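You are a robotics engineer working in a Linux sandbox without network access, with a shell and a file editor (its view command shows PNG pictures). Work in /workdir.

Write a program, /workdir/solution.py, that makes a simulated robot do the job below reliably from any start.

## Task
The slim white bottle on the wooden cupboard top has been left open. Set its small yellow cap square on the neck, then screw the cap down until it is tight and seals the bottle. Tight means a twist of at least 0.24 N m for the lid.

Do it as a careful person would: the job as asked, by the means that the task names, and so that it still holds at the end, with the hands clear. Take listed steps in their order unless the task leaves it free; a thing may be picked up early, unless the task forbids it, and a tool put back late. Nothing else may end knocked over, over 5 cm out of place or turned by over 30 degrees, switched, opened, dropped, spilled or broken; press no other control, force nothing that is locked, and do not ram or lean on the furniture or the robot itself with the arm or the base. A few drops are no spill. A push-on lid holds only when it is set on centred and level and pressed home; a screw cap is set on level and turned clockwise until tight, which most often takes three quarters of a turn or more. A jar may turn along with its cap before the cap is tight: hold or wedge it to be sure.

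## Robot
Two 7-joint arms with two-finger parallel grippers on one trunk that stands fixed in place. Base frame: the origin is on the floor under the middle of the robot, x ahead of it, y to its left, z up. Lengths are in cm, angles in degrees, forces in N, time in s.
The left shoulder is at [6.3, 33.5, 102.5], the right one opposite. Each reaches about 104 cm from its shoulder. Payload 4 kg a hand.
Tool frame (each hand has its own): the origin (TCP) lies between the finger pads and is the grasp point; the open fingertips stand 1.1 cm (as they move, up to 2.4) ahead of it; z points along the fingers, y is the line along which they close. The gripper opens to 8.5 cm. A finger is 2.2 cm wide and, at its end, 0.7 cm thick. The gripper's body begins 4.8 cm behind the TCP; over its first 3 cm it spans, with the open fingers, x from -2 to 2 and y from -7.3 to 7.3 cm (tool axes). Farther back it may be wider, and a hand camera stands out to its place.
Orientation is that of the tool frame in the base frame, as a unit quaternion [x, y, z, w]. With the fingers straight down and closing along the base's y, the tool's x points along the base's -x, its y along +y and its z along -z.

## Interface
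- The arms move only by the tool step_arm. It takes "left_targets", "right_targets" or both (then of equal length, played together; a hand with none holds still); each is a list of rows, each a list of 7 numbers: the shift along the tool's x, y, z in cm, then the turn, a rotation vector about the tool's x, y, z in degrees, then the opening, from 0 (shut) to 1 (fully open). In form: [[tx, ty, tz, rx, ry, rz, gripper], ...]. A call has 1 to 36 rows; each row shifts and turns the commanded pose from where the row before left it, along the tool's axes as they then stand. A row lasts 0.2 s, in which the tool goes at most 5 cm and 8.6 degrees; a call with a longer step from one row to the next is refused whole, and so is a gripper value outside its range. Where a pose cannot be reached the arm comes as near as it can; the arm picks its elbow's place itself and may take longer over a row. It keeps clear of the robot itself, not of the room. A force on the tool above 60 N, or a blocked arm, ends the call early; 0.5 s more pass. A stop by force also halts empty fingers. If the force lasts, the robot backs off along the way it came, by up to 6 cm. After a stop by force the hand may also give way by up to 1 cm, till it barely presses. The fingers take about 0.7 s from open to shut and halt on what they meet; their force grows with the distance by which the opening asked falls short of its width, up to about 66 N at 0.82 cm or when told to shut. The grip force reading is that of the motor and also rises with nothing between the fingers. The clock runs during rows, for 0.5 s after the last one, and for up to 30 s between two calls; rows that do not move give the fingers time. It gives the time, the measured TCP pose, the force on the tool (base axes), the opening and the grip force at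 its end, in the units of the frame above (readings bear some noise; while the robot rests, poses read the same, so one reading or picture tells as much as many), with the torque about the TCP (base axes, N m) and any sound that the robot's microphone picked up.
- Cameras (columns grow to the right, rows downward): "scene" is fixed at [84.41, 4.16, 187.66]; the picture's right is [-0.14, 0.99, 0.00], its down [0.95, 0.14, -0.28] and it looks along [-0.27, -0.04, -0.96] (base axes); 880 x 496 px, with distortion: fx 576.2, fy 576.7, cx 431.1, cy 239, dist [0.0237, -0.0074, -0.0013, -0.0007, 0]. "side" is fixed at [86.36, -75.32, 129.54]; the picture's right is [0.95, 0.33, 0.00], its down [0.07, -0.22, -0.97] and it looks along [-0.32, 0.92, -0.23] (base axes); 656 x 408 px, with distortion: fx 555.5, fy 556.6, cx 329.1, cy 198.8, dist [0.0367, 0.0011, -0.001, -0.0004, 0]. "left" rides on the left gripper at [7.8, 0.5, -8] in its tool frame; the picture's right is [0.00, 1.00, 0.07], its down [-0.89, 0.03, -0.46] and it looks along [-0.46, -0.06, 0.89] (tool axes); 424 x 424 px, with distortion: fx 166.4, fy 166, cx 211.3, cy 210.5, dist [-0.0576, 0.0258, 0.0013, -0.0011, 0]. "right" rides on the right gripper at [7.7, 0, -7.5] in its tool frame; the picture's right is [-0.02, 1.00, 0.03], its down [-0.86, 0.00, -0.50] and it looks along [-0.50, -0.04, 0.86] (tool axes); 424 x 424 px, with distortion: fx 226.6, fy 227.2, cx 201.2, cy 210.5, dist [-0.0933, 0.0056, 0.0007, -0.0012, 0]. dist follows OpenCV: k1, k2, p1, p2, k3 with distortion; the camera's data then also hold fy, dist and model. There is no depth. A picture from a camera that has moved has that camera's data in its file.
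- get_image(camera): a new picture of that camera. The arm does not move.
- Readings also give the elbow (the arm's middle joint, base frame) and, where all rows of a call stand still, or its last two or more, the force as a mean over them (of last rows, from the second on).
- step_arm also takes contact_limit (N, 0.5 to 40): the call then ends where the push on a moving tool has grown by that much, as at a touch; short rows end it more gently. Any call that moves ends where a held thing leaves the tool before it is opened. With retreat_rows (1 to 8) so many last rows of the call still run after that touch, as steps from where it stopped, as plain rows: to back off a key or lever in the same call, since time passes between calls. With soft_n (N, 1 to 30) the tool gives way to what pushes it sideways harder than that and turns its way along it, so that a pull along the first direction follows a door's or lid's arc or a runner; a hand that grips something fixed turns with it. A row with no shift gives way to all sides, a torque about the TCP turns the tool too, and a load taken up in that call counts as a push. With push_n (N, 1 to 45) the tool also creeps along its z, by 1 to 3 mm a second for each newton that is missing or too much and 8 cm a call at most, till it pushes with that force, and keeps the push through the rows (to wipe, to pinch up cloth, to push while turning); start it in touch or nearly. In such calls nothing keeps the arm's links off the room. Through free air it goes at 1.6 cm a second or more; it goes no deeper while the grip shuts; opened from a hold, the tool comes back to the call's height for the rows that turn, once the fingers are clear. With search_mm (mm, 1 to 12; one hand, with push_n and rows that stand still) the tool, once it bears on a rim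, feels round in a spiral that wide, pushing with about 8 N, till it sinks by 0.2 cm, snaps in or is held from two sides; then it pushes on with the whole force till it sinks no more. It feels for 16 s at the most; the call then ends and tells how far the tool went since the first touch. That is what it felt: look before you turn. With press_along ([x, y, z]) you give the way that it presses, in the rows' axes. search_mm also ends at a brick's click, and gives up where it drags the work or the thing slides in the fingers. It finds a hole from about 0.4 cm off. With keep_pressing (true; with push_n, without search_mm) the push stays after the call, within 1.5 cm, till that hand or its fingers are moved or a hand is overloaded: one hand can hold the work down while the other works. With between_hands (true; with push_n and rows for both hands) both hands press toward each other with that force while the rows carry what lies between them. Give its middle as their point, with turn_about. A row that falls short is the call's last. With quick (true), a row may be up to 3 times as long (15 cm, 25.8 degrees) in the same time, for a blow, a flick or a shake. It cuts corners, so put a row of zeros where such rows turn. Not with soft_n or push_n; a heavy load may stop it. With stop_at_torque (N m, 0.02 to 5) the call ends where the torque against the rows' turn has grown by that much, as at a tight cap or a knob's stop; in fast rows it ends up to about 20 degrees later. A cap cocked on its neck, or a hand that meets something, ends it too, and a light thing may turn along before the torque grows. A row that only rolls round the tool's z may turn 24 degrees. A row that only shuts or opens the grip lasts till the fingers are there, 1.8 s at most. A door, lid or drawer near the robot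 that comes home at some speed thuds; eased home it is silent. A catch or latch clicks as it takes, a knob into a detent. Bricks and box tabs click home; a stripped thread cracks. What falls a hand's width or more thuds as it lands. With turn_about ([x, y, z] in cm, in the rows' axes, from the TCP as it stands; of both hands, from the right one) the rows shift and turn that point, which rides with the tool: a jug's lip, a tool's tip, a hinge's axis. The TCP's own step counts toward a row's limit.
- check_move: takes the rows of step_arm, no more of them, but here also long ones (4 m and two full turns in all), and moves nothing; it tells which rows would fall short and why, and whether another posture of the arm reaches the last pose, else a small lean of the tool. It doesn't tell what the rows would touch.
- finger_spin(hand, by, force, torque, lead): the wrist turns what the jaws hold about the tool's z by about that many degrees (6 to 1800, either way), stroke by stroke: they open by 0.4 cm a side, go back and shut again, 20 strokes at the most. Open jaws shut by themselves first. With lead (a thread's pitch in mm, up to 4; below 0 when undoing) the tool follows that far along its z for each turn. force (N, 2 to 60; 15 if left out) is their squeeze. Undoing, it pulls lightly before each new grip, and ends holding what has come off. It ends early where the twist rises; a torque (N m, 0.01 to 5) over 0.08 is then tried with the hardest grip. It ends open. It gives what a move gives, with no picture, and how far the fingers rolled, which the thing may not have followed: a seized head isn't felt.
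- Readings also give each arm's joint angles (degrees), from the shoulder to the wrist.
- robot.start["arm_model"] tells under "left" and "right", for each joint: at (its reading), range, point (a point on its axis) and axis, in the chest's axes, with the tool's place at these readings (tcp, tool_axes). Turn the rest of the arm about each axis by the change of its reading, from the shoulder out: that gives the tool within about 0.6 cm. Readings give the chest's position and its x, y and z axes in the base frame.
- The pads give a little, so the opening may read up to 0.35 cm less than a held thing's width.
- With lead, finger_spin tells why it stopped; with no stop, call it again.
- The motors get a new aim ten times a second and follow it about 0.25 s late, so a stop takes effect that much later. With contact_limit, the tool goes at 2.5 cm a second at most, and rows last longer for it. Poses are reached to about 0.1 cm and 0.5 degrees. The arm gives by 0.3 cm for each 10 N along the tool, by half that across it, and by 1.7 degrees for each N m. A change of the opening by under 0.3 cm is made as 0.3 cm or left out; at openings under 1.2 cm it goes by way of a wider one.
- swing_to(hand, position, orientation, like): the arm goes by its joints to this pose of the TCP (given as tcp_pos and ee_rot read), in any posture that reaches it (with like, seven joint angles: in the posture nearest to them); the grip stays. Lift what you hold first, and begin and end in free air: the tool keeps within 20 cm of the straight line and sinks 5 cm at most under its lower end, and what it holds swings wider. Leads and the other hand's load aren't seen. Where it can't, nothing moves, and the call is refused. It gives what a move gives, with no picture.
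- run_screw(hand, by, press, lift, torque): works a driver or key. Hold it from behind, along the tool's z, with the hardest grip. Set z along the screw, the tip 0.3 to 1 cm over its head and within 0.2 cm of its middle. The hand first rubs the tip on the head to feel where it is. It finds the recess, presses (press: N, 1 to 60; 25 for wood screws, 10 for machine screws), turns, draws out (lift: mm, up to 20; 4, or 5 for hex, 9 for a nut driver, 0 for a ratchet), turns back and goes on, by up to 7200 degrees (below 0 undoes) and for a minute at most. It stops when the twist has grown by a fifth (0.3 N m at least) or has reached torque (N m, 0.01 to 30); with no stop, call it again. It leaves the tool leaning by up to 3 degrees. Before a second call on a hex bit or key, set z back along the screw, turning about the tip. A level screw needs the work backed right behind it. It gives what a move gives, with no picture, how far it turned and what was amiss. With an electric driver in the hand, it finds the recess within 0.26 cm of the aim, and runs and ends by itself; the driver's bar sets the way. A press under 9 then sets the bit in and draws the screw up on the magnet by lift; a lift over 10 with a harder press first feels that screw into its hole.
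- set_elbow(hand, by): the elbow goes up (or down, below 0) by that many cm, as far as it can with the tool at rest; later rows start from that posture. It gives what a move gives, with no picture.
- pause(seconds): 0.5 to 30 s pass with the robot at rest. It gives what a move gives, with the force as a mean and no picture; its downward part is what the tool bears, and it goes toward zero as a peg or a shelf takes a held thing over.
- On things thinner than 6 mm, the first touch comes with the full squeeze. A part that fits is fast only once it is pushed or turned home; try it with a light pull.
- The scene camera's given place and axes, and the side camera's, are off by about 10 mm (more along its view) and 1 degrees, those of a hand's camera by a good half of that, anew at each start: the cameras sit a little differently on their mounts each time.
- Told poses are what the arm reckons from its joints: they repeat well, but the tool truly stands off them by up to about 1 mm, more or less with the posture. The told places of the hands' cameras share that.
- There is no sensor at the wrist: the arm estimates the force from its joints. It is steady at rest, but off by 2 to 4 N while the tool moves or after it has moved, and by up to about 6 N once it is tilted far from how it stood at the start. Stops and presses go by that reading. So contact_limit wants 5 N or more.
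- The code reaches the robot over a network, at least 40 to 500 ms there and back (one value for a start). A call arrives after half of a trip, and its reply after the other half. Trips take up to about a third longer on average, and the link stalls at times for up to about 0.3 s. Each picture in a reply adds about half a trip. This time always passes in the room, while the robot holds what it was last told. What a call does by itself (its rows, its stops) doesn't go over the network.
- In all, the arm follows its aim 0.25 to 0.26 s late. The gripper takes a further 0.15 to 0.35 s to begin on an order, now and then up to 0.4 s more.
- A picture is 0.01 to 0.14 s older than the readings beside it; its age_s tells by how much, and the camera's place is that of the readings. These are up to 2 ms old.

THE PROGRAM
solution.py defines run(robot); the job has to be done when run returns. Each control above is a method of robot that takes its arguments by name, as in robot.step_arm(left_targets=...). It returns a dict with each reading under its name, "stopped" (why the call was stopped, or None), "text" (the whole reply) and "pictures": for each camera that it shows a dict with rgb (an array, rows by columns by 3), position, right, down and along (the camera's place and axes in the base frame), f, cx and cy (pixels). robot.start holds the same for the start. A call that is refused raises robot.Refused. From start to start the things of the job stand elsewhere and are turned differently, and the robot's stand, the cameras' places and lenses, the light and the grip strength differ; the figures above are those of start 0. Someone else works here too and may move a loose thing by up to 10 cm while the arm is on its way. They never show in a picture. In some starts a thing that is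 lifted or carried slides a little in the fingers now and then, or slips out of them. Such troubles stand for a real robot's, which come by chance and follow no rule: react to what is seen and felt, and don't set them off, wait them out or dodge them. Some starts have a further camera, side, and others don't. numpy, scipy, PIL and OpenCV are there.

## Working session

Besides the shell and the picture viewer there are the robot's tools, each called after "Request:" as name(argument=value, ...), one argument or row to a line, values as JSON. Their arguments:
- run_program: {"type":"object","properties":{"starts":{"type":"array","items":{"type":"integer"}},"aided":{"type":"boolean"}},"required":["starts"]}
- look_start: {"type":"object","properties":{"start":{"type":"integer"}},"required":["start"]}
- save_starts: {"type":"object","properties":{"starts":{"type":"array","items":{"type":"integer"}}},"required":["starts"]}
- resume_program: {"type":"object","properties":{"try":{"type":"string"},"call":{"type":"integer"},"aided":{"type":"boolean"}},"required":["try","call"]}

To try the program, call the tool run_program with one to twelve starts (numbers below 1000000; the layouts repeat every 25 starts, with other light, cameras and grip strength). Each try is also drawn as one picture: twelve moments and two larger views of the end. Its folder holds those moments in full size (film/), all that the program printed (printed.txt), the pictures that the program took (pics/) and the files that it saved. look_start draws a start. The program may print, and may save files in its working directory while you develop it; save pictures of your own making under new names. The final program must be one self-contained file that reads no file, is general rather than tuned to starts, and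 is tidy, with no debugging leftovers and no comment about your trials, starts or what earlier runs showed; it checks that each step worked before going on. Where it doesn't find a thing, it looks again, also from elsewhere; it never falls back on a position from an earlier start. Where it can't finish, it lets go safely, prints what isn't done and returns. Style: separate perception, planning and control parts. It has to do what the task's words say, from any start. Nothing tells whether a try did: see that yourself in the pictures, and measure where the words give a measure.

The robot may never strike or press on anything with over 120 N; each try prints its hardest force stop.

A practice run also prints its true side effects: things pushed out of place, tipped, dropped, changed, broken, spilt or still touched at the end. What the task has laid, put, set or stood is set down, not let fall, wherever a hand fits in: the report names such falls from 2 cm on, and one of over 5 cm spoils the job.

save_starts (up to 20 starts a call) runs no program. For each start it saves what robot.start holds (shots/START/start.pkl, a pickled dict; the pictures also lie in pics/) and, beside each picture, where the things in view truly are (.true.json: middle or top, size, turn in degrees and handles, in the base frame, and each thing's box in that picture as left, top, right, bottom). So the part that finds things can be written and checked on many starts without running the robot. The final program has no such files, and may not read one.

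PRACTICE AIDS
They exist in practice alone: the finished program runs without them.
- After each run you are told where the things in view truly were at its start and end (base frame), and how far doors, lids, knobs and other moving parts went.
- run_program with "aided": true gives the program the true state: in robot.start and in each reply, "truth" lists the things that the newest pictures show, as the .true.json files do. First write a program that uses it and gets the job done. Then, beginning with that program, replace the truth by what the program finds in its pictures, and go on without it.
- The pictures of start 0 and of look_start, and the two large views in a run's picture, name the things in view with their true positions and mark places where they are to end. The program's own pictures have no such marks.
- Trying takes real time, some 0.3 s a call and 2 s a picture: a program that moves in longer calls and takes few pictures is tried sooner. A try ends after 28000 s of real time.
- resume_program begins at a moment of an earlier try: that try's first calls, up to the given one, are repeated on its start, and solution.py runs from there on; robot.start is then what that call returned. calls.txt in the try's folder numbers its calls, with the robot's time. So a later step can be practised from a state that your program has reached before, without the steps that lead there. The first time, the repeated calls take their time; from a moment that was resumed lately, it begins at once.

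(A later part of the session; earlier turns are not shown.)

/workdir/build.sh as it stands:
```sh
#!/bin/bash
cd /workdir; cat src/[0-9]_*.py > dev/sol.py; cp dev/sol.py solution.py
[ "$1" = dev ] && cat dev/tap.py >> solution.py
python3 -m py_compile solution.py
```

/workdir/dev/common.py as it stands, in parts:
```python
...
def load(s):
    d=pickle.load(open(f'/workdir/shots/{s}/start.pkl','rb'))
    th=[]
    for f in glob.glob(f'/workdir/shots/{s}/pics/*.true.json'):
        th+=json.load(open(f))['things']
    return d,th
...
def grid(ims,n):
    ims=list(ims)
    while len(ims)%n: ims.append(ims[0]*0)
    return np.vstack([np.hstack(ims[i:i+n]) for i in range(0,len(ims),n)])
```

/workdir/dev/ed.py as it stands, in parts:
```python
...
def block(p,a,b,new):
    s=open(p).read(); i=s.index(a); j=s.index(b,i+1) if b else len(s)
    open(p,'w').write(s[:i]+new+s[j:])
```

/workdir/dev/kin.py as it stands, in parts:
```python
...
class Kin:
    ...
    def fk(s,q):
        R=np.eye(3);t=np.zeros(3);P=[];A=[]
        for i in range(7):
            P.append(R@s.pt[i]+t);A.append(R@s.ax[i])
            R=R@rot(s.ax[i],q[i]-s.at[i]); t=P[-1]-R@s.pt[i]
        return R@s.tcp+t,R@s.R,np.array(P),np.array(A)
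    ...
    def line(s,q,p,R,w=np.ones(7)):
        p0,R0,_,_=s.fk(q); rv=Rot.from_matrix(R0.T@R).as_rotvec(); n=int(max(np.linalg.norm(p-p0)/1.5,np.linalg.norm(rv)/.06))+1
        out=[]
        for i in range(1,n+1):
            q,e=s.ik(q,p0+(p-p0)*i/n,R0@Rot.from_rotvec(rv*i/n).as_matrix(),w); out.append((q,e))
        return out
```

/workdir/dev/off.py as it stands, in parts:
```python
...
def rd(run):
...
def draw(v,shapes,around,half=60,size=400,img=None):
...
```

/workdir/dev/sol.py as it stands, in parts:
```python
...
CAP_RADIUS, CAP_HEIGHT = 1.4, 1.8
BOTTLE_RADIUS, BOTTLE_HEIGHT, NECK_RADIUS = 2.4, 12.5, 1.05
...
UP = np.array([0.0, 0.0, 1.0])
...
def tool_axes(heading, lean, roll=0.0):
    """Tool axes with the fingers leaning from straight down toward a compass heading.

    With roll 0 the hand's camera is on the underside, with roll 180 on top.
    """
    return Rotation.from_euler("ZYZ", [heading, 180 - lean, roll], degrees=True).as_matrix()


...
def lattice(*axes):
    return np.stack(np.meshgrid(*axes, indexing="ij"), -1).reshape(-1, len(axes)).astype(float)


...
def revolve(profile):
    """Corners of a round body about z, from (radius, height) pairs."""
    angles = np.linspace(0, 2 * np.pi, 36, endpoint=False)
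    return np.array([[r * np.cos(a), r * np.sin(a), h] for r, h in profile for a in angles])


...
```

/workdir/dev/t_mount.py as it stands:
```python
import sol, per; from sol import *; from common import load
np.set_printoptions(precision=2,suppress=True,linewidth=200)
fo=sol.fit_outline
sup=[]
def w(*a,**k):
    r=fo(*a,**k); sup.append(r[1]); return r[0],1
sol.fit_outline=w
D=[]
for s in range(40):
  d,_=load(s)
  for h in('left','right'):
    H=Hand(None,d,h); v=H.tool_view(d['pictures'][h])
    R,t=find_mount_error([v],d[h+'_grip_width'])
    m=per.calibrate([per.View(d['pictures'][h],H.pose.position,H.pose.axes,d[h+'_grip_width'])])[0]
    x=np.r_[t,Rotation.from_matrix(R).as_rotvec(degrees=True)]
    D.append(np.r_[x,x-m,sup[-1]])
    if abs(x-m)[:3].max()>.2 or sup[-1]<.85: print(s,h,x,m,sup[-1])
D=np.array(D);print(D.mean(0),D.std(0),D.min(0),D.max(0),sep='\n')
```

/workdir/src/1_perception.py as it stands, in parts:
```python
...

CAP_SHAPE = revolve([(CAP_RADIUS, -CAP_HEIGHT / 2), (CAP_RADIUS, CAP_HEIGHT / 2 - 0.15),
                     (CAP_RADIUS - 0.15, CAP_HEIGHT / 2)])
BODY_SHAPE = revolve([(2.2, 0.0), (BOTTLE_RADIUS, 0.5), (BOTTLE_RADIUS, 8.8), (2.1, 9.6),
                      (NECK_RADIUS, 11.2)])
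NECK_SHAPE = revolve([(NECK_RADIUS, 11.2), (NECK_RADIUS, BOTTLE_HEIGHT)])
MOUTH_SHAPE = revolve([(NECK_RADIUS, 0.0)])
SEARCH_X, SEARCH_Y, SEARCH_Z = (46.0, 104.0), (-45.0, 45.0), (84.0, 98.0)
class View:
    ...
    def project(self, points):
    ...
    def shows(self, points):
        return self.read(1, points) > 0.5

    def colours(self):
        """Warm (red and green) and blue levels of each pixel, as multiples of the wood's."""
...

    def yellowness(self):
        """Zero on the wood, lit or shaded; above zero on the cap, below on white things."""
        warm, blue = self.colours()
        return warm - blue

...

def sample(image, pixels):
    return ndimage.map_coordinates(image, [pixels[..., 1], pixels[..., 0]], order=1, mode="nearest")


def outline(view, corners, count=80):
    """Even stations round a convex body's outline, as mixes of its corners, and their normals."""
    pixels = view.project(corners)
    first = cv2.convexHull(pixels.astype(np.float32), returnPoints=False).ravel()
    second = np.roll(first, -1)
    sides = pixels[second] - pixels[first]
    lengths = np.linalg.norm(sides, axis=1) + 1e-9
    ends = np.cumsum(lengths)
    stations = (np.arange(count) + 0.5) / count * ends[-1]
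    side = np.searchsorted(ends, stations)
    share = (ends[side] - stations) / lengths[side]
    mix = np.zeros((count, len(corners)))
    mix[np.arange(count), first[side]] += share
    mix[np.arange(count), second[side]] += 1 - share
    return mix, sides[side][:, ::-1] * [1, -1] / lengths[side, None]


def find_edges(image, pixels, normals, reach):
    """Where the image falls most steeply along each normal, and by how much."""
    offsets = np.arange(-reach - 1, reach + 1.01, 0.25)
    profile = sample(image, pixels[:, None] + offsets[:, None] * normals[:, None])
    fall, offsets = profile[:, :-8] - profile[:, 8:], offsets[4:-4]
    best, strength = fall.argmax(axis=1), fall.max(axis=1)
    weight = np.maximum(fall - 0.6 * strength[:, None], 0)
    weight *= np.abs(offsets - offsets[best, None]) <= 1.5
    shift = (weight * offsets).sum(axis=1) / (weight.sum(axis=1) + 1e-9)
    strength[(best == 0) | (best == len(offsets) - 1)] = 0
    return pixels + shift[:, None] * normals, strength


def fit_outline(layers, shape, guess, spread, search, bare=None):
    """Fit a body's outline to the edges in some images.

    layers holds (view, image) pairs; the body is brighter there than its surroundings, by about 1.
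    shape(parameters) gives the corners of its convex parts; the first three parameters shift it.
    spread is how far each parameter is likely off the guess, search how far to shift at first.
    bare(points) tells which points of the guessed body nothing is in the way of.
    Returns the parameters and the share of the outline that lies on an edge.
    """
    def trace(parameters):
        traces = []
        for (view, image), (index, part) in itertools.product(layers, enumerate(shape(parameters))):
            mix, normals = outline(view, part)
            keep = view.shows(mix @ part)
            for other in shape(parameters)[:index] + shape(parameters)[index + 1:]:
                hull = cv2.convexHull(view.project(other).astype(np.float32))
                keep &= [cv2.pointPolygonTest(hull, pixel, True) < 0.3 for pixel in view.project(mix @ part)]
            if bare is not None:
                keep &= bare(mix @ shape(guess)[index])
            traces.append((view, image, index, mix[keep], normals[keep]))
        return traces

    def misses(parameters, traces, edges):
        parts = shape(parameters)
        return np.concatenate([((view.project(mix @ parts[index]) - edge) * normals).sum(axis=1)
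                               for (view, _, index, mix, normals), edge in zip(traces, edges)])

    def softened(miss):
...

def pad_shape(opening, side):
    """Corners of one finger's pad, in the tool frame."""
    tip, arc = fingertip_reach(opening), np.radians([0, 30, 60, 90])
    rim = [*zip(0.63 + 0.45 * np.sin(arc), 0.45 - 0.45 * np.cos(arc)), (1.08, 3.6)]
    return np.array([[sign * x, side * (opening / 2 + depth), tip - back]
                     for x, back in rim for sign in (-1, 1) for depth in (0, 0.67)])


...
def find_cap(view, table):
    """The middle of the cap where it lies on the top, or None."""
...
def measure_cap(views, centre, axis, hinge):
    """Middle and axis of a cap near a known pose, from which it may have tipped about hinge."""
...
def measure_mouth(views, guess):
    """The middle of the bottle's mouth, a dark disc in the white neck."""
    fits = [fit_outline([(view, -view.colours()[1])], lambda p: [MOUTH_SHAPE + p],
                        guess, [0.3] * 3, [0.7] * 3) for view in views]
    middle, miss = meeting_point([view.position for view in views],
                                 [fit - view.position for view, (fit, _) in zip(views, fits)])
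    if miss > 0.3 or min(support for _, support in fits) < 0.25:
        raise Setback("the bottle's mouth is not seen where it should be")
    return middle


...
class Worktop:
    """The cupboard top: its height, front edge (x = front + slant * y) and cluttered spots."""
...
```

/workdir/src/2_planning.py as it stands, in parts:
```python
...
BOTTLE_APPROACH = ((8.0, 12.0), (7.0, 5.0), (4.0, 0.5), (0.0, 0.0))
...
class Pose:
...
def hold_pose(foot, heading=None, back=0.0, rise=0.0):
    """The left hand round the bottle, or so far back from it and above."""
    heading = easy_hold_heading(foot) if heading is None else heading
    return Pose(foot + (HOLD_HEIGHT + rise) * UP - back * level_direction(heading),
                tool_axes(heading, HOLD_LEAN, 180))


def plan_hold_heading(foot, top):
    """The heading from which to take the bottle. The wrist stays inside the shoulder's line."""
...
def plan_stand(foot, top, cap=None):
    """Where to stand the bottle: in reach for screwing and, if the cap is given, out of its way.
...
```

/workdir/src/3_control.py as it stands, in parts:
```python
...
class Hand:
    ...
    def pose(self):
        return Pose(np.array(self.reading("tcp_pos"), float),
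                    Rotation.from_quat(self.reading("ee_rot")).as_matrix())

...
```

```bash
cd /workdir; cat runs/011_start0/log.txt | sed 's/the left upper arm.*//; s/hardest press.*//' | cut -c1-210 | sed -n '/>> take_cap/,$p' | head -100; cat dev/kin.py dev/sim_left.py
```

```text
>> take_cap
 #82 R 107.5 [47.99, -16.03, 122.0] F [-1.5, -1.4, 0.1] w 5.19 0.0 q67 [66.9, 155.6] ey -32.5 
 #83 R 110.0 [66.75, -13.36, 115.08] F [-1.2, -0.1, 0.1] w 5.19 0.0 q67 [91.0, 144.6] ey -32.82 
>> sight_cap
 #85 shot 17 right ('mic', [59.8, -4.1, 97.8], -130.0, 0) ('lid', [75.5, -13.3, 92.0], 133.0, 0)
  = fit_outline ([ 75.37 -13.32  92.06] 0.53) 0.0s
  = find_cap [ 75.37 -13.32  92.06] 0.0s
  ERR find_cap [-0.13 -0.02  0.06]
 #86 R 113.0 [70.97, -13.46, 104.21] F [-1.8, -0.8, 0.7] w 5.19 0.1 q67 [78.0, 140.1] ey -34.2 
>> sight_cap
 #88 shot 18 right ('mic', [59.8, -4.1, 97.8], -130.0, 0) ('lid', [75.5, -13.3, 92.0], 133.0, 0)
  = fit_outline ([ 75.42 -13.3   92.06] 0.46) 0.0s
  = find_cap None 0.0s
  ERR find_cap None
 #89 R 115.6 [73.71, -13.27, 97.09] F [-1.2, -0.3, 0.7] w 5.19 0.1 q67 [71.1, 138.7] ey -33.79 
>> sight_cap
 #91 shot 19 right ('mic', [59.8, -4.1, 97.8], -130.0, 0) ('lid', [75.5, -13.3, 92.0], 133.0, 0)
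  = fit_outline ([ 75.43 -13.27  92.06] 0.46) 0.0s
  = find_cap None 0.0s
  ERR find_cap None
 #92 R 118.6 [74.85, -13.29, 94.48] F [-0.7, 0.3, 1.8] w 5.19 0.1 q67 [68.9, 137.9] ey -33.99 
 #93 R 122.8 [74.94, -13.33, 93.43] F [-0.5, -1.2, 2.6] w 5.19 0.1 q67 [67.5, 137.3] ey -34.08 
 #94 R 123.8 [74.81, -13.25, 93.97] F [-0.4, -1.0, -0.6] w 5.19 0.1 q67 [68.0, 137.4] ey -34.0 
>> sight_cap
 #96 shot 20 right ('mic', [59.8, -4.1, 97.8], -130.0, 0) ('lid', [75.5, -13.3, 92.0], 133.0, 0)
  = fit_outline ([ 75.39 -13.26  92.14] 0.42) 0.0s
  = find_cap None 0.0s
  ERR find_cap None
 #97 R 125.8 [74.88, -13.24, 94.01] F [-0.7, -0.7, -0.7] w 5.19 0.0 q67 [68.2, 137.6] ey -34.0 
 #98 R 127.9 [74.89, -13.28, 94.01] F [-0.6, -0.8, -0.7] w 2.73 31.5 q67 [68.2, 137.6] ey -34.0 
  = take_cap ([ 0.12 -0.03  2.1 ] [-0.34  0.   -0.94]) 0.3s
>> seat_cap
 #99 R 132.0 [69.3, -13.43, 109.43] F [-1.0, -0.9, -0.1] w 2.73 31.5 q67 [83.5, 142.5] ey -33.5 
 #100 R 135.4 [59.05, -4.12, 109.33] F [0.4, -0.5, 0.5] w 2.73 31.1 q67 [84.0, 118.2] ey -28.99 
 #102 shot 21 left ('mic', [59.8, -4.1, 97.8], -130.0, 0) ('lid', [59.7, -4.2, 107.3], 126.0, 0)
 #104 shot 22 right ('mic', [59.8, -4.1, 97.8], -130.0, 0) ('lid', [59.7, -4.2, 107.3], 126.0, 0)
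  = fit_outline ([ 59.66  -4.12 103.72] 0.59) 0.1s
  = fit_outline ([ 59.44  -4.94 103.49] 0.26) 0.1s
  = measure_mouth [ 60.14  -4.99 103.07] 0.3s
  = fit_outline ([ 59.8   -4.66 107.36  -0.51] 0.54) 0.1s
  = fit_outline ([ 60.    -4.27 107.05   0.8 ] 1.00) 0.1s
  = measure_cap ([ 59.48  -4.21 107.37] [-0.01  0.    1.  ]) 0.2s
 #105 R 139.2 [59.72, -4.91, 108.68] F [-0.9, 1.2, 0.3] w 2.73 31.0 q67 [83.5, 119.2] ey -29.38 
 #107 shot 23 left ('mic', [59.8, -4.1, 97.8], -130.0, 0) ('lid', [60.3, -4.9, 106.7], 126.0, 0)
 #109 shot 24 right ('mic', [59.8, -4.1, 97.8], -130.0, 0) ('lid', [60.3, -4.9, 106.7], 126.0, 0)
  = fit_outline ([ 59.87  -4.46 103.52] 0.62) 0.2s
  = fit_outline ([ 59.95  -4.1  103.41] 0.50) 0.1s
  = measure_mouth [ 59.59  -4.09 103.75] 0.3s
  = fit_outline ([ 60.46  -5.46 106.71   0.32] 0.56) 0.1s
  = fit_outline ([ 60.6   -4.99 106.44   1.12] 0.97) 0.1s
  = measure_cap ([ 60.08  -4.93 106.77] [0. 0. 1.]) 0.2s
 #110 R 142.9 [59.22, -4.03, 109.45] F [0.4, -0.6, -0.3] w 2.73 31.5 q67 [84.9, 119.0] ey -28.71 
 #112 shot 25 left ('mic', [59.8, -4.1, 97.8], -130.0, 0) ('lid', [59.8, -4.1, 107.4], 126.0, 0)
 #114 shot 26 right ('mic', [59.8, -4.1, 97.8], -130.0, 0) ('lid', [59.8, -4.1, 107.4], 126.0, 0)
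  = fit_outline ([ 59.95  -4.28 104.58] 0.40) 0.2s
  = fit_outline ([ 59.02  -3.64 103.13] 0.28) 0.1s
  ! measure_mouth Setback("the bottle's mouth is not seen where it should be")
  ! seat_cap Setback("the bottle's mouth is not seen where it should be")
>> clear_right_hand
>> unwind
 #115 R 147.0 [59.22, -4.05, 109.44] F [0.4, -0.5, -0.3] w 4.44 0.1 q67 [84.9, 119.0] ey -28.8 
 #116 R 148.5 [57.11, -3.85, 115.24] F [-1.4, -0.5, -0.2] w 4.44 0.0 q67 [92.9, 121.8] ey -27.89 
 #117 R 150.7 [48.07, -16.06, 121.93] F [-0.4, -0.8, 0.4] w 4.44 0.0 q67 [67.1, 154.8] ey -32.91 
  ! close_bottle Setback("the bottle's mouth is not seen where it should be")
>> close_bottle
>> seek_cap
 #118 R 151.4 [47.96, -15.95, 121.93] F [-0.4, -1.0, -0.2] w 4.44 0.2 q67 [67.5, 153.9] ey -33.09 
 #120 shot 27 right ('mic', [59.8, -4.1, 97.8], -130.0, 0) ('lid', [59.8, -4.1, 104.2], 126.0, 0)
  = find_cap None 0.0s
  ERR find_cap None
  = plan_stand [66.5   9.   91.16] 0.4s
>> stand_bottle_at
>> carry_bottle
 #121 L 154.2 [59.56, -4.26, 99.24] F [-0.9, 1.9, -1.2] w 4.29 31.0 q67 [-46.3, 37.5] ey 45.7 
  = plan_route ([66.5   9.   91.16]) 0.0s
 #122 L 155.9 [59.21, -4.45, 99.3] F [-0.3, 1.3, -1.0] w 4.29 30.9 q67 [-46.0, 38.1] ey 45.7 
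 #123 L 158.0 [59.28, -4.37, 98.7] F [-0.8, 1.4, 0.7] w 4.29 30.5 q67 [-46.6, 38.7] ey 45.81 
  ! carry_bottle Setback('stopped in row 2 (left hand): the arm was blocked (upper arm on something outside); the commanded pose is now the measured one')
>> regrip_bottle
 #124 L 159.6 [59.13, -4.56, 98.64] F [-0.3, 1.0, 1.0] w 8.53 0.1 q67 [-46.4, 38.6] ey 45.8 
>> sight_bottle
 #126 shot 28 left ('mic', [59.4, -4.2, 97.8], -130.0, 0) ('lid', [59.4, -4.2, 104.2], 126.0, 0)
  = fit_outline ([59.25 -4.42 91.2 ] 0.39) 0.2s
  = fit_bottle None 0.2s
  ERR fit_bottle None
>> grip_bottle
 #127 L 161.7 [59.08, -4.7, 98.65] F [-0.2, 1.7, 1.1] w 8.53 0.1 q67 [-45.9, 38.5] ey 45.9 
 #128 L 162.5 [59.17, -4.8, 98.8] F [-0.3, 1.4, 1.5] w 8.53 0.0 q67 [-45.8, 38.2] ey 46.0 
 #129 L 164.1 [58.76, -5.0, 99.04] F [-1.3, 2.1, 1.1] w 8.53 0.1 q67 [-46.5, 35.8] ey 44.91 
  ! grip_bottle Setback('stopped in row 1 (left hand): the arm was blocked (upper arm on something outside); the commanded pose is now the measured one')
>> withdraw
 #130 L 165.1 [58.77, -4.99, 99.04] F [-1.2, 2.1, 1.2] w 8.53 0.1 q67 [-46.5, 35.9] ey 44.99 
 #131 L 167.3 [56.46, -4.83, 99.27] F [-1.1, 1.1, 1.4] w 8.53 0.1 q67 [-48.0, 32.5] ey 44.71 
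  ! withdraw Setback('stopped in row 5 (left hand): the arm was blocked (upper arm on something outside); the commanded pose is now the measured one')
  ! regrip_bottle Setback('stopped in row 5 (left hand): the arm was blocked (upper arm on something outside); the commanded pose is now the measured one')
  ! stand_bottle_at Setback('stopped in row 5 (left hand): the arm was blocked (upper arm on something outside); the commanded pose is now the measured one')
>> clear_right_hand
>> unwind
 #132 R 168.2 [48.01, -15.95, 121.99] F [-0.2, -1.4, 1.5] w 4.44 0.2 q67 [67.7, 153.6] ey -33.19 
 #133 R 169.0 [48.01, -15.95, 121.99] F [-0.2, -1.4, 1.4] w 4.44 0.0 q67 [67.7, 153.6] ey -33.19 
import numpy as np
from scipy.spatial.transform import Rotation as Rot
def rot(a,t):
    x,y,z=a;K=np.array([[0,-z,y],[z,0,-x],[-y,x,0]]);return np.eye(3)+np.sin(t)*K+(1-np.cos(t))*K@K
class Kin:
    def __init__(s,start,h):
        m=start['arm_model'][h]; c=np.array(start['chest position']); A=np.array(start['chest axes']).T
        s.at=np.radians(m['at']); s.lim=np.radians(m['range']); s.pt=c+np.array(m['point'])@A.T; s.ax=np.array(m['axis'])@A.T; s.ax/=np.linalg.norm(s.ax,axis=1)[:,None]
        s.tcp=c+A@m['tcp']; s.R=Rot.from_matrix(A@np.array(m['tool_axes']).T).as_matrix()
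    def fk(s,q):
        R=np.eye(3);t=np.zeros(3);P=[];A=[]
        for i in range(7):
            P.append(R@s.pt[i]+t);A.append(R@s.ax[i])
            R=R@rot(s.ax[i],q[i]-s.at[i]); t=P[-1]-R@s.pt[i]
        return R@s.tcp+t,R@s.R,np.array(P),np.array(A)
    def ik(s,q,p,R,w=np.ones(7),n=20):
        q=q.copy()
        for _ in range(n):
            p0,R0,P,A=s.fk(q); e=np.r_[(p-p0)/100,Rot.from_matrix(R@R0.T).as_rotvec()]
            if np.abs(e).max()<1e-4: break
            J=np.vstack([np.cross(A,p0-P).T/100,A.T])*w
            q=np.clip(q+w*(J.T@np.linalg.solve(J@J.T+1e-4*np.eye(6),e)),s.lim[:,0],s.lim[:,1])
        return q,np.abs(e).max()
    def line(s,q,p,R,w=np.ones(7)):
        p0,R0,_,_=s.fk(q); rv=Rot.from_matrix(R0.T@R).as_rotvec(); n=int(max(np.linalg.norm(p-p0)/1.5,np.linalg.norm(rv)/.06))+1
        out=[]
        for i in range(1,n+1):
            q,e=s.ik(q,p0+(p-p0)*i/n,R0@Rot.from_rotvec(rv*i/n).as_matrix(),w); out.append((q,e))
        return out
from kin import *; from common import load; from explib import frame
np.set_printoptions(precision=0,suppress=True,linewidth=200)
Z=np.array([0,0,1.])
for s in range(0,25):
    d,th=load(s); K=Kin(d,'left'); b=[t for t in th if t['name'].startswith('mic')][0]; B=np.r_[b['centre'][:2],b['foot_top_z'][0]]
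    az=np.degrees(np.arctan2(B[1]-33.5,B[0]-6.3)); r=np.hypot(B[1]-33.5,B[0]-6.3)
    az=np.interp(r,[55,65,90],[-70,-55,az-8])
    R=frame(az,85,180); W=np.array([60,-8,B[2]])
    ready=(np.array([60,14,114.]),frame(-35,75,180))
    q,e=K.ik(np.radians([35,8,-35,135,-40,-45,50]),*ready,w=np.array([0,1,1,1,1,1,1.]),n=100)
    sw=[K.fk(K.at+(q-K.at)*t) for t in np.linspace(0,1,20)]
    if s==0: print(np.degrees(q),e,K.fk(q)[2][3])
    path=[(B+Z*20-R[:,2]*8,R),(B+Z*7.2-R[:,2]*8,R),(B+Z*7.2,R),(W+Z*7.2,frame(-55,85,180)),(B+Z*7.2,R),(B+Z*7.2-R[:,2]*8,R),ready]
    o=[]; qs=[]
    for p,R in path:
        L=K.line(q,np.array(p,float),R); q=L[-1][0]; qs+=[x for x,_ in L]
        E=np.array([K.fk(x)[2][3] for x,_ in L]); o.append('%2.0f/%3.0f%s'%(E[:,1].max(),E[:,2].min(),'!' if max(e for _,e in L)>2e-3 else ' '))
    print(s,B[:2],*o,np.degrees(np.min(qs,0)),np.degrees(np.max(qs,0)),'swing',np.max([f[2][3][1] for f in sw]).round(),np.min([f[0] for f in sw],0),np.max([f[0] for f in sw],0))
```

```bash
cd /workdir/dev; cat > t1.py <<'E'
from off import *
V=rd('011_start0'); ims=[]
for i in (18,19,20):
    v=V[i]; c=v.cap; half=3.5*v.focal[0]/np.linalg.norm(v.position-c); ims.append(draw(v,[(CAP_SHAPE+c,(255,0,0))],c,half,400))
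v=V[20]; ims.append(draw(v,[],c,half,400,img=.3+v.yellowness()))
for i in (21,22,23,24):
    v=V[i]; c=v.foot+13*UP; half=5.5*v.focal[0]/np.linalg.norm(v.position-c); ims.append(draw(v,[(CAP_SHAPE+v.cap,(255,0,0)),(MOUTH_SHAPE+v.foot+12.5*UP,(0,0,255))],c,half,400))
for i in (21,22,25,26): ims.append(cv2.resize(np.array(V[i].picture['rgb'])[...,::-1],(400,400)))
cv2.imwrite('/tmp/o.png',grid(ims,4))
E
python3 t1.py
```

```text
(no output)
```

View /tmp/o.png

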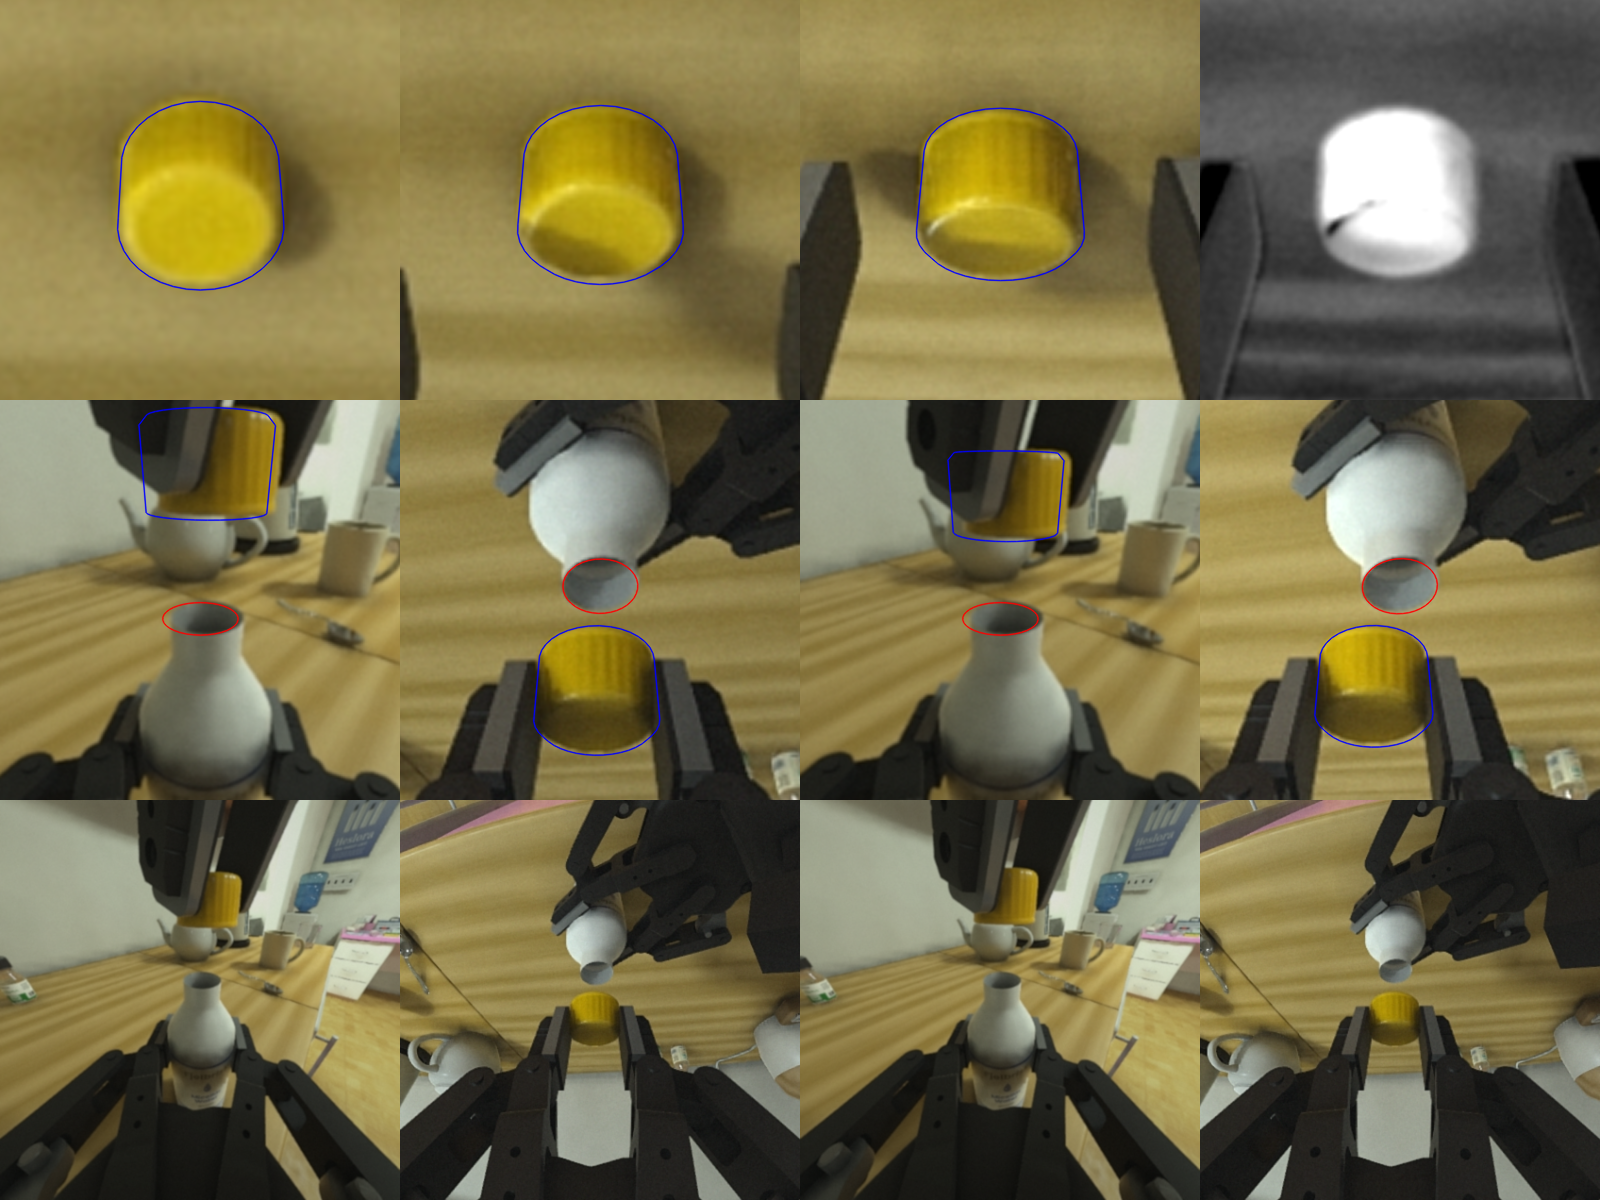

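```bash
cd /workdir; cat > /tmp/e.py <<'E'
import sys; sys.path.insert(0,'dev'); from ed import *
P='src/1_perception.py'; C='src/3_control.py'; L='src/2_planning.py'
block(P,'def sample(','def outline(','''def sample(image, pixels):
    if image.ndim == 3:
        return np.stack([sample(channel, pixels) for channel in cv2.split(image)], -1)
    return ndimage.map_coordinates(image, [pixels[..., 1], pixels[..., 0]], order=1, mode="nearest")


def contrast(image, pixels, steps):
    """How much a grey image falls across some pixels, or how much a coloured one changes there."""
    fall = sample(image, pixels - steps) - sample(image, pixels + steps)
    return np.linalg.norm(fall, axis=-1) if image.ndim == 3 else fall


''')
block(P,'def find_edges(','def pad_shape','''def find_edges(image, pixels, normals, reach):
    """Where the contrast peaks along each normal, and how strong it is there."""
    offsets = np.arange(-reach, reach + 0.01, 0.25)
    profile = contrast(image, pixels[:, None] + offsets[:, None] * normals[:, None], normals[:, None])
    best, strength = profile.argmax(axis=1), profile.max(axis=1)
    weight = np.maximum(profile - 0.6 * strength[:, None], 0)
    weight *= np.abs(offsets - offsets[best, None]) <= 1.5
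    shift = (weight * offsets).sum(axis=1) / (weight.sum(axis=1) + 1e-9)
    strength[(best == 0) | (best == len(offsets) - 1)] = 0
    return pixels + shift[:, None] * normals, strength


def fit_outline(layers, shape, guess, spread, search, bare=None):
    """Fit a body's outline to the edges in some images.

    layers holds (view, image) pairs; the body stands out there by a contrast of about 1.
    shape(parameters) gives the corners of its convex parts; the first three parameters shift it.
    spread is how far each parameter is likely off the guess, search how far to shift at first.
    bare(points) tells which points of the guessed body nothing is in the way of.
    Returns the parameters and the share of the outline that lies on an edge.
    """
    def trace(parameters):
        traces, parts = [], shape(parameters)
        for (view, image), (index, part) in itertools.product(layers, enumerate(parts)):
            mix, normals = outline(view, part)
            keep = view.shows(mix @ part)
            for other in parts if index else []:
                hull = cv2.convexHull(view.project(other).astype(np.float32))
                keep &= [cv2.pointPolygonTest(hull, pixel, True) < 0.3 for pixel in view.project(mix @ part)]
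            if bare is not None:
                keep &= bare(mix @ shape(guess)[index])
            traces.append((view, image, index, mix[keep], normals[keep]))
        return traces

    def misses(parameters, traces, edges):
        """In pixels. The last parameter is by how much all edges lie outside the outline."""
        parts = shape(parameters[:-1])
        return np.concatenate([((view.project(mix @ parts[index]) - edge) * normals).sum(axis=1)
                               for (view, _, index, mix, normals), edge in zip(traces, edges)]) + parameters[-1]

    def softened(miss, scale):
        return np.sign(miss) * np.sqrt(np.log1p((miss / scale) ** 2))

    guess = np.asarray(guess, float)
    shifts = lattice(*(np.linspace(-s, s, 17 if s else 1) for s in search))
    score = -0.5 * ((shifts / np.maximum(search, 1e-6)) ** 2).sum(axis=1)
    for view, image, index, mix, normals in trace(guess):
        pixels = view.project(mix @ shape(guess)[index] + shifts[:, None])
        score += np.clip(contrast(image, pixels, 2 * normals), -0.5, 0.5).sum(axis=1)
    expected, spread = np.append(guess, 0), np.append(spread, 0.5)
    parameters = expected.copy()
    parameters[:3] += shifts[np.argmax(score)]

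    for reach in (6, 4, 3, 3):
        traces, parts = trace(parameters[:-1]), shape(parameters[:-1])
        edges, strengths = zip(*(find_edges(image, view.project(mix @ parts[index]), normals, reach)
                                 for view, image, index, mix, normals in traces))
        trust = np.clip((np.concatenate(strengths) - 0.06) / 0.1, 0, 1)
        parameters = parameters + least_squares(
            lambda change: np.append(0.6 * trust * softened(misses(parameters + change, traces, edges), reach / 4),
                                     (parameters + change - expected) / spread),
            np.zeros(len(parameters))).x
    on_edge = (np.abs(misses(parameters, traces, edges)) < 1) & (trust > 0.3)
    return parameters[:-1], on_edge.sum() / max(len(on_edge), 1)


''')
sub(P,('''CAP_SHAPE = revolve([(CAP_RADIUS, -CAP_HEIGHT / 2), (CAP_RADIUS, CAP_HEIGHT / 2 - 0.15),
                     (CAP_RADIUS - 0.15, CAP_HEIGHT / 2)])''','''CAP_SHAPE = revolve([(CAP_RADIUS, -CAP_HEIGHT / 2), (CAP_RADIUS - 0.03, CAP_HEIGHT / 2 - 0.2),
                     (CAP_RADIUS - 0.2, CAP_HEIGHT / 2)])'''),
('MOUTH_SHAPE = revolve([(NECK_RADIUS, 0.0)])','MOUTH_SHAPE = revolve([(NECK_RADIUS, BOTTLE_HEIGHT)])'),
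('''    """The middle of the bottle's mouth, a dark disc in the white neck."""
    fits = [fit_outline([(view, -view.colours()[1])], lambda p: [MOUTH_SHAPE + p],
                        guess, [0.3] * 3, [0.7] * 3) for view in views]
''','''    """The middle of the held bottle's mouth, from the mouth's rim, the neck and the shoulder."""
    parts = [part - BOTTLE_HEIGHT * UP for part in (MOUTH_SHAPE, NECK_SHAPE, BODY_SHAPE)]
    fits = [fit_outline([(view, view.tones())], lambda p: [part + p for part in parts], guess,
                        [0.5] * 3, [1.0] * 3, lambda points: points[:, 2] > guess[2] - 3.3) for view in views]
'''),
('''    def yellowness(self):''','''    def tones(self):
        """Brightness and hue, in which any two things are likely to differ."""
        warm, blue = np.log(np.add(self.colours(), 0.2))
        return np.dstack([warm, 2 * (warm - blue)])

    def yellowness(self):'''))
E
python3 /tmp/e.py; ./build.sh dev; cd dev; cat > t1.py <<'E'
from off import *
fo=sol.fit_outline
def w(*a,**k):
    r=fo(*a,**k); print('   ',r[0],round(r[1],2)); return r
sol.fit_outline=w
V=rd('011_start0')
for i in (17,18,19,20): print(find_cap(V[i],91.1)-V[i].cap)
for i in (21,23,25):
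    vs=V[i:i+2]; m=vs[0].foot+12.5*UP
    print('mouth',measure_mouth(vs,m+[.4,-.4,.3])-m)
    c,a=measure_cap(vs,vs[0].cap+[.3,.2,-.2],UP,vs[1].pose.axes[:,1]); print('cap',c-vs[0].cap,a)
print(rd('010')[2].d['left_joint angles'], V[2].d['left_joint angles'])
E
python3 t1.py; python3 t_mount.py
```

```text
    [-0.1  -0.05  0.54  0.06 -0.01 -0.09] 0.93
    [ 0.76 -0.16 -0.27 -0.33 -0.03  0.41] 0.98
    [ 75.27 -13.33  92.  ] 1.0
[-0.23 -0.03 -0.  ]
    [ 75.39 -13.35  92.  ] 0.95
[-0.11 -0.05 -0.  ]
    [ 75.41 -13.32  92.  ] 0.96
[-0.09 -0.02 -0.  ]
    [ 75.47 -13.33  92.  ] 0.96
[-0.03 -0.03 -0.  ]
    [ 59.89  -4.46 103.5 ] 0.89
    [ 59.75  -4.09 103.61] 0.87
mouth [-0.2   0.02  0.09]
    [ 59.72  -4.52 107.36  -1.21] 0.52
    [ 59.95  -4.26 107.1    0.12] 0.98
cap [-0.2  -0.01  0.08] [-0.02  0.    1.  ]
    [ 59.93  -4.49 103.48] 0.89
    [ 59.7   -4.09 103.67] 0.87
mouth [-0.18  0.01  0.08]
    [ 60.37  -5.33 106.71  -0.26] 0.54
    [ 60.56  -4.98 106.48  -0.01] 0.93
cap [-0.21 -0.03  0.06] [-0.  0.  1.]
    [ 59.92  -4.47 103.49] 0.88
    [ 59.71  -4.08 103.66] 0.9
mouth [-0.19  0.03  0.09]
    [ 59.87  -4.48 107.48  -1.06] 0.52
    [ 60.07  -4.17 107.23   0.98] 0.97
cap [-0.18 -0.03  0.09] [-0.02  0.    1.  ]
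    [-0.11 -0.06  0.56  0.07 -0.01 -0.09] 1.0
    [ 0.76 -0.16 -0.25 -0.37 -0.02  0.44] 0.99
[52.1, 0.5, 48.5, 120.0, 77.1, -30.2, -63.6] [73.8, -14.4, 49.7, 104.2, 3.2, 35.6, 10.3]
[-0.04  0.03  0.09 -0.02 -0.    0.01  0.04  0.01  0.    0.02 -0.43  0.02  0.98]
[0.42 0.36 0.58 0.19 0.02 0.18 0.04 0.03 0.04 0.13 0.3  0.14 0.03]
[-1.01 -1.36 -1.22 -0.43 -0.06 -0.37 -0.04 -0.08 -0.06 -0.3  -1.46 -0.27  0.87]
[1.06 0.81 1.56 0.38 0.05 0.41 0.17 0.11 0.12 0.39 0.03 0.44 1.  ]
```

```bash
cd /workdir/dev; cat > sim2.py <<'E'
from kin import *; from common import load; from sol import *
np.set_printoptions(precision=0,suppress=True,linewidth=200)
d,_=load(0); K=Kin(d,'left'); print(np.degrees(K.lim).T)
q0=np.radians([52.1, 0.5, 48.5, 120.0, 77.1, -30.2, -63.6])
for p,h,l in (((52,16,121),-32,50),((52,12,119),-40,58),((50,10,118),-45,60),((50,12,117),-40,60),((52,10,118),-45,55),((48,10,118),-45,62)):
    q=K.line(q0,np.array(p,float),tool_axes(h,l,180))[-1][0]; print(p,h,l,np.degrees(q),K.fk(q)[2][3])
def path(q,poses):
    qs=[];err=0
    for P in poses:
        L=K.line(q,P.position,P.axes); q=L[-1][0]; qs+=[x for x,_ in L]; err=max(err,max(e for _,e in L))
    E=np.array([K.fk(x)[2][3] for x in qs]); return q,E,np.degrees(qs),err
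look=Pose(np.array([50,10,118.]),tool_axes(-45,60,180))
q1=path(q0,[look])[0]
for x in (54,60,70,80,92):
    o=[]
    for y in (-26,-16,-6,4,12,20):
        f=np.array([x,y,91.]); top=Worktop(91,50,0,np.zeros((0,3)))
        try: h=plan_hold_heading(f,top)
        except Failure: o.append('far'); continue
        A=[hold_pose(f,h,*s) for s in BOTTLE_APPROACH]
        q,E,Q,err=path(q1,A+[hold_pose(plan_stand(f,top))]+A[::-1]+[look])
        o.append('h%3.0f ey %2.0f..%2.0f z%3.0f q6 %4.0f..%3.0f q4 %3.0f%s|'%(h,E[:,1].min(),E[:,1].max(),E[:,2].min(),Q[:,5].min(),Q[:,5].max(),Q[:,3].max(),'!' if err>2e-3 else ' '))
    print(x,*o)
E
python3 sim2.py
```

```text
[[-175. -126. -175.    2. -175. -117. -175.]
 [ 175.  126.  175.  145.  175.  117.  175.]]
(52, 16, 121) -32 50 [  39.   -8.   25.  104.  162.  -37. -151.] [  2.  37. 144.]
(52, 12, 119) -40 58 [  50.   -8.   36.  113.  135.  -27. -120.] [  3.  38. 144.]
(50, 10, 118) -45 60 [  53.   -9.   38.  117.  123.  -27. -105.] [  3.  38. 144.]
(50, 12, 117) -40 60 [  50.  -10.   34.  120.  124.  -21. -108.] [  2.  39. 144.]
(52, 10, 118) -45 55 [  53.   -4.   40.  109.  133.  -34. -116.] [  5.  36. 144.]
(48, 10, 118) -45 62 [  51.  -12.   35.  121.  120.  -24. -102.] [  1.  40. 144.]
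54 h-66 ey  3..38 z125 q6  -76..-26 q4 122 | h-64 ey  6..39 z127 q6  -89..-26 q4 127 | h-59 ey  9..39 z128 q6 -101..-26 q4 136 | h-57 ey 12..40 z128 q6 -112..-25 q4 139 | h-53 ey 13..40 z128 q6 -117..-26 q4 141 | h-47 ey 16..39 z128 q6 -117..-28 q4 141 |
60 h-60 ey  3..38 z125 q6  -70..-26 q4 120 | h-58 ey  6..39 z127 q6  -82..-26 q4 123 | h-55 ey  9..39 z128 q6  -94..-26 q4 129 | h-48 ey 10..39 z128 q6 -104..-25 q4 137 | h-45 ey 11..40 z128 q6 -111..-24 q4 140 | h-40 ey 11..41 z127 q6 -116..-25 q4 140 |
70 h-52 ey  2..38 z121 q6  -59..-26 q4 118 | h-50 ey  5..39 z124 q6  -70..-26 q4 119 | h-47 ey  8..39 z126 q6  -80..-26 q4 121 | h-42 ey 10..39 z127 q6  -91..-26 q4 125 | h-37 ey 10..39 z127 q6  -95..-26 q4 128 | h-26 ey 10..39 z127 q6  -96..-24 q4 135 |
80 h-47 ey  1..38 z116 q6  -57..-26 q4 117 | h-42 ey  4..39 z120 q6  -68..-26 q4 117 | h-39 ey  6..39 z122 q6  -74..-26 q4 118 | h-35 ey  9..39 z124 q6  -86..-26 q4 119 | h-30 ey 10..39 z124 q6  -91..-26 q4 121 | h-25 ey 10..39 z124 q6  -91..-26 q4 122 |
92 far h-38 ey  3..39 z112 q6  -68..-27 q4 117 | h-33 ey  5..39 z116 q6  -75..-27 q4 117 | h-27 ey  6..39 z118 q6  -82..-27 q4 117 | h-23 ey  8..39 z119 q6  -93..-27 q4 121 | h-18 ey  9..39 z119 q6  -92..-27 q4 121 |
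```

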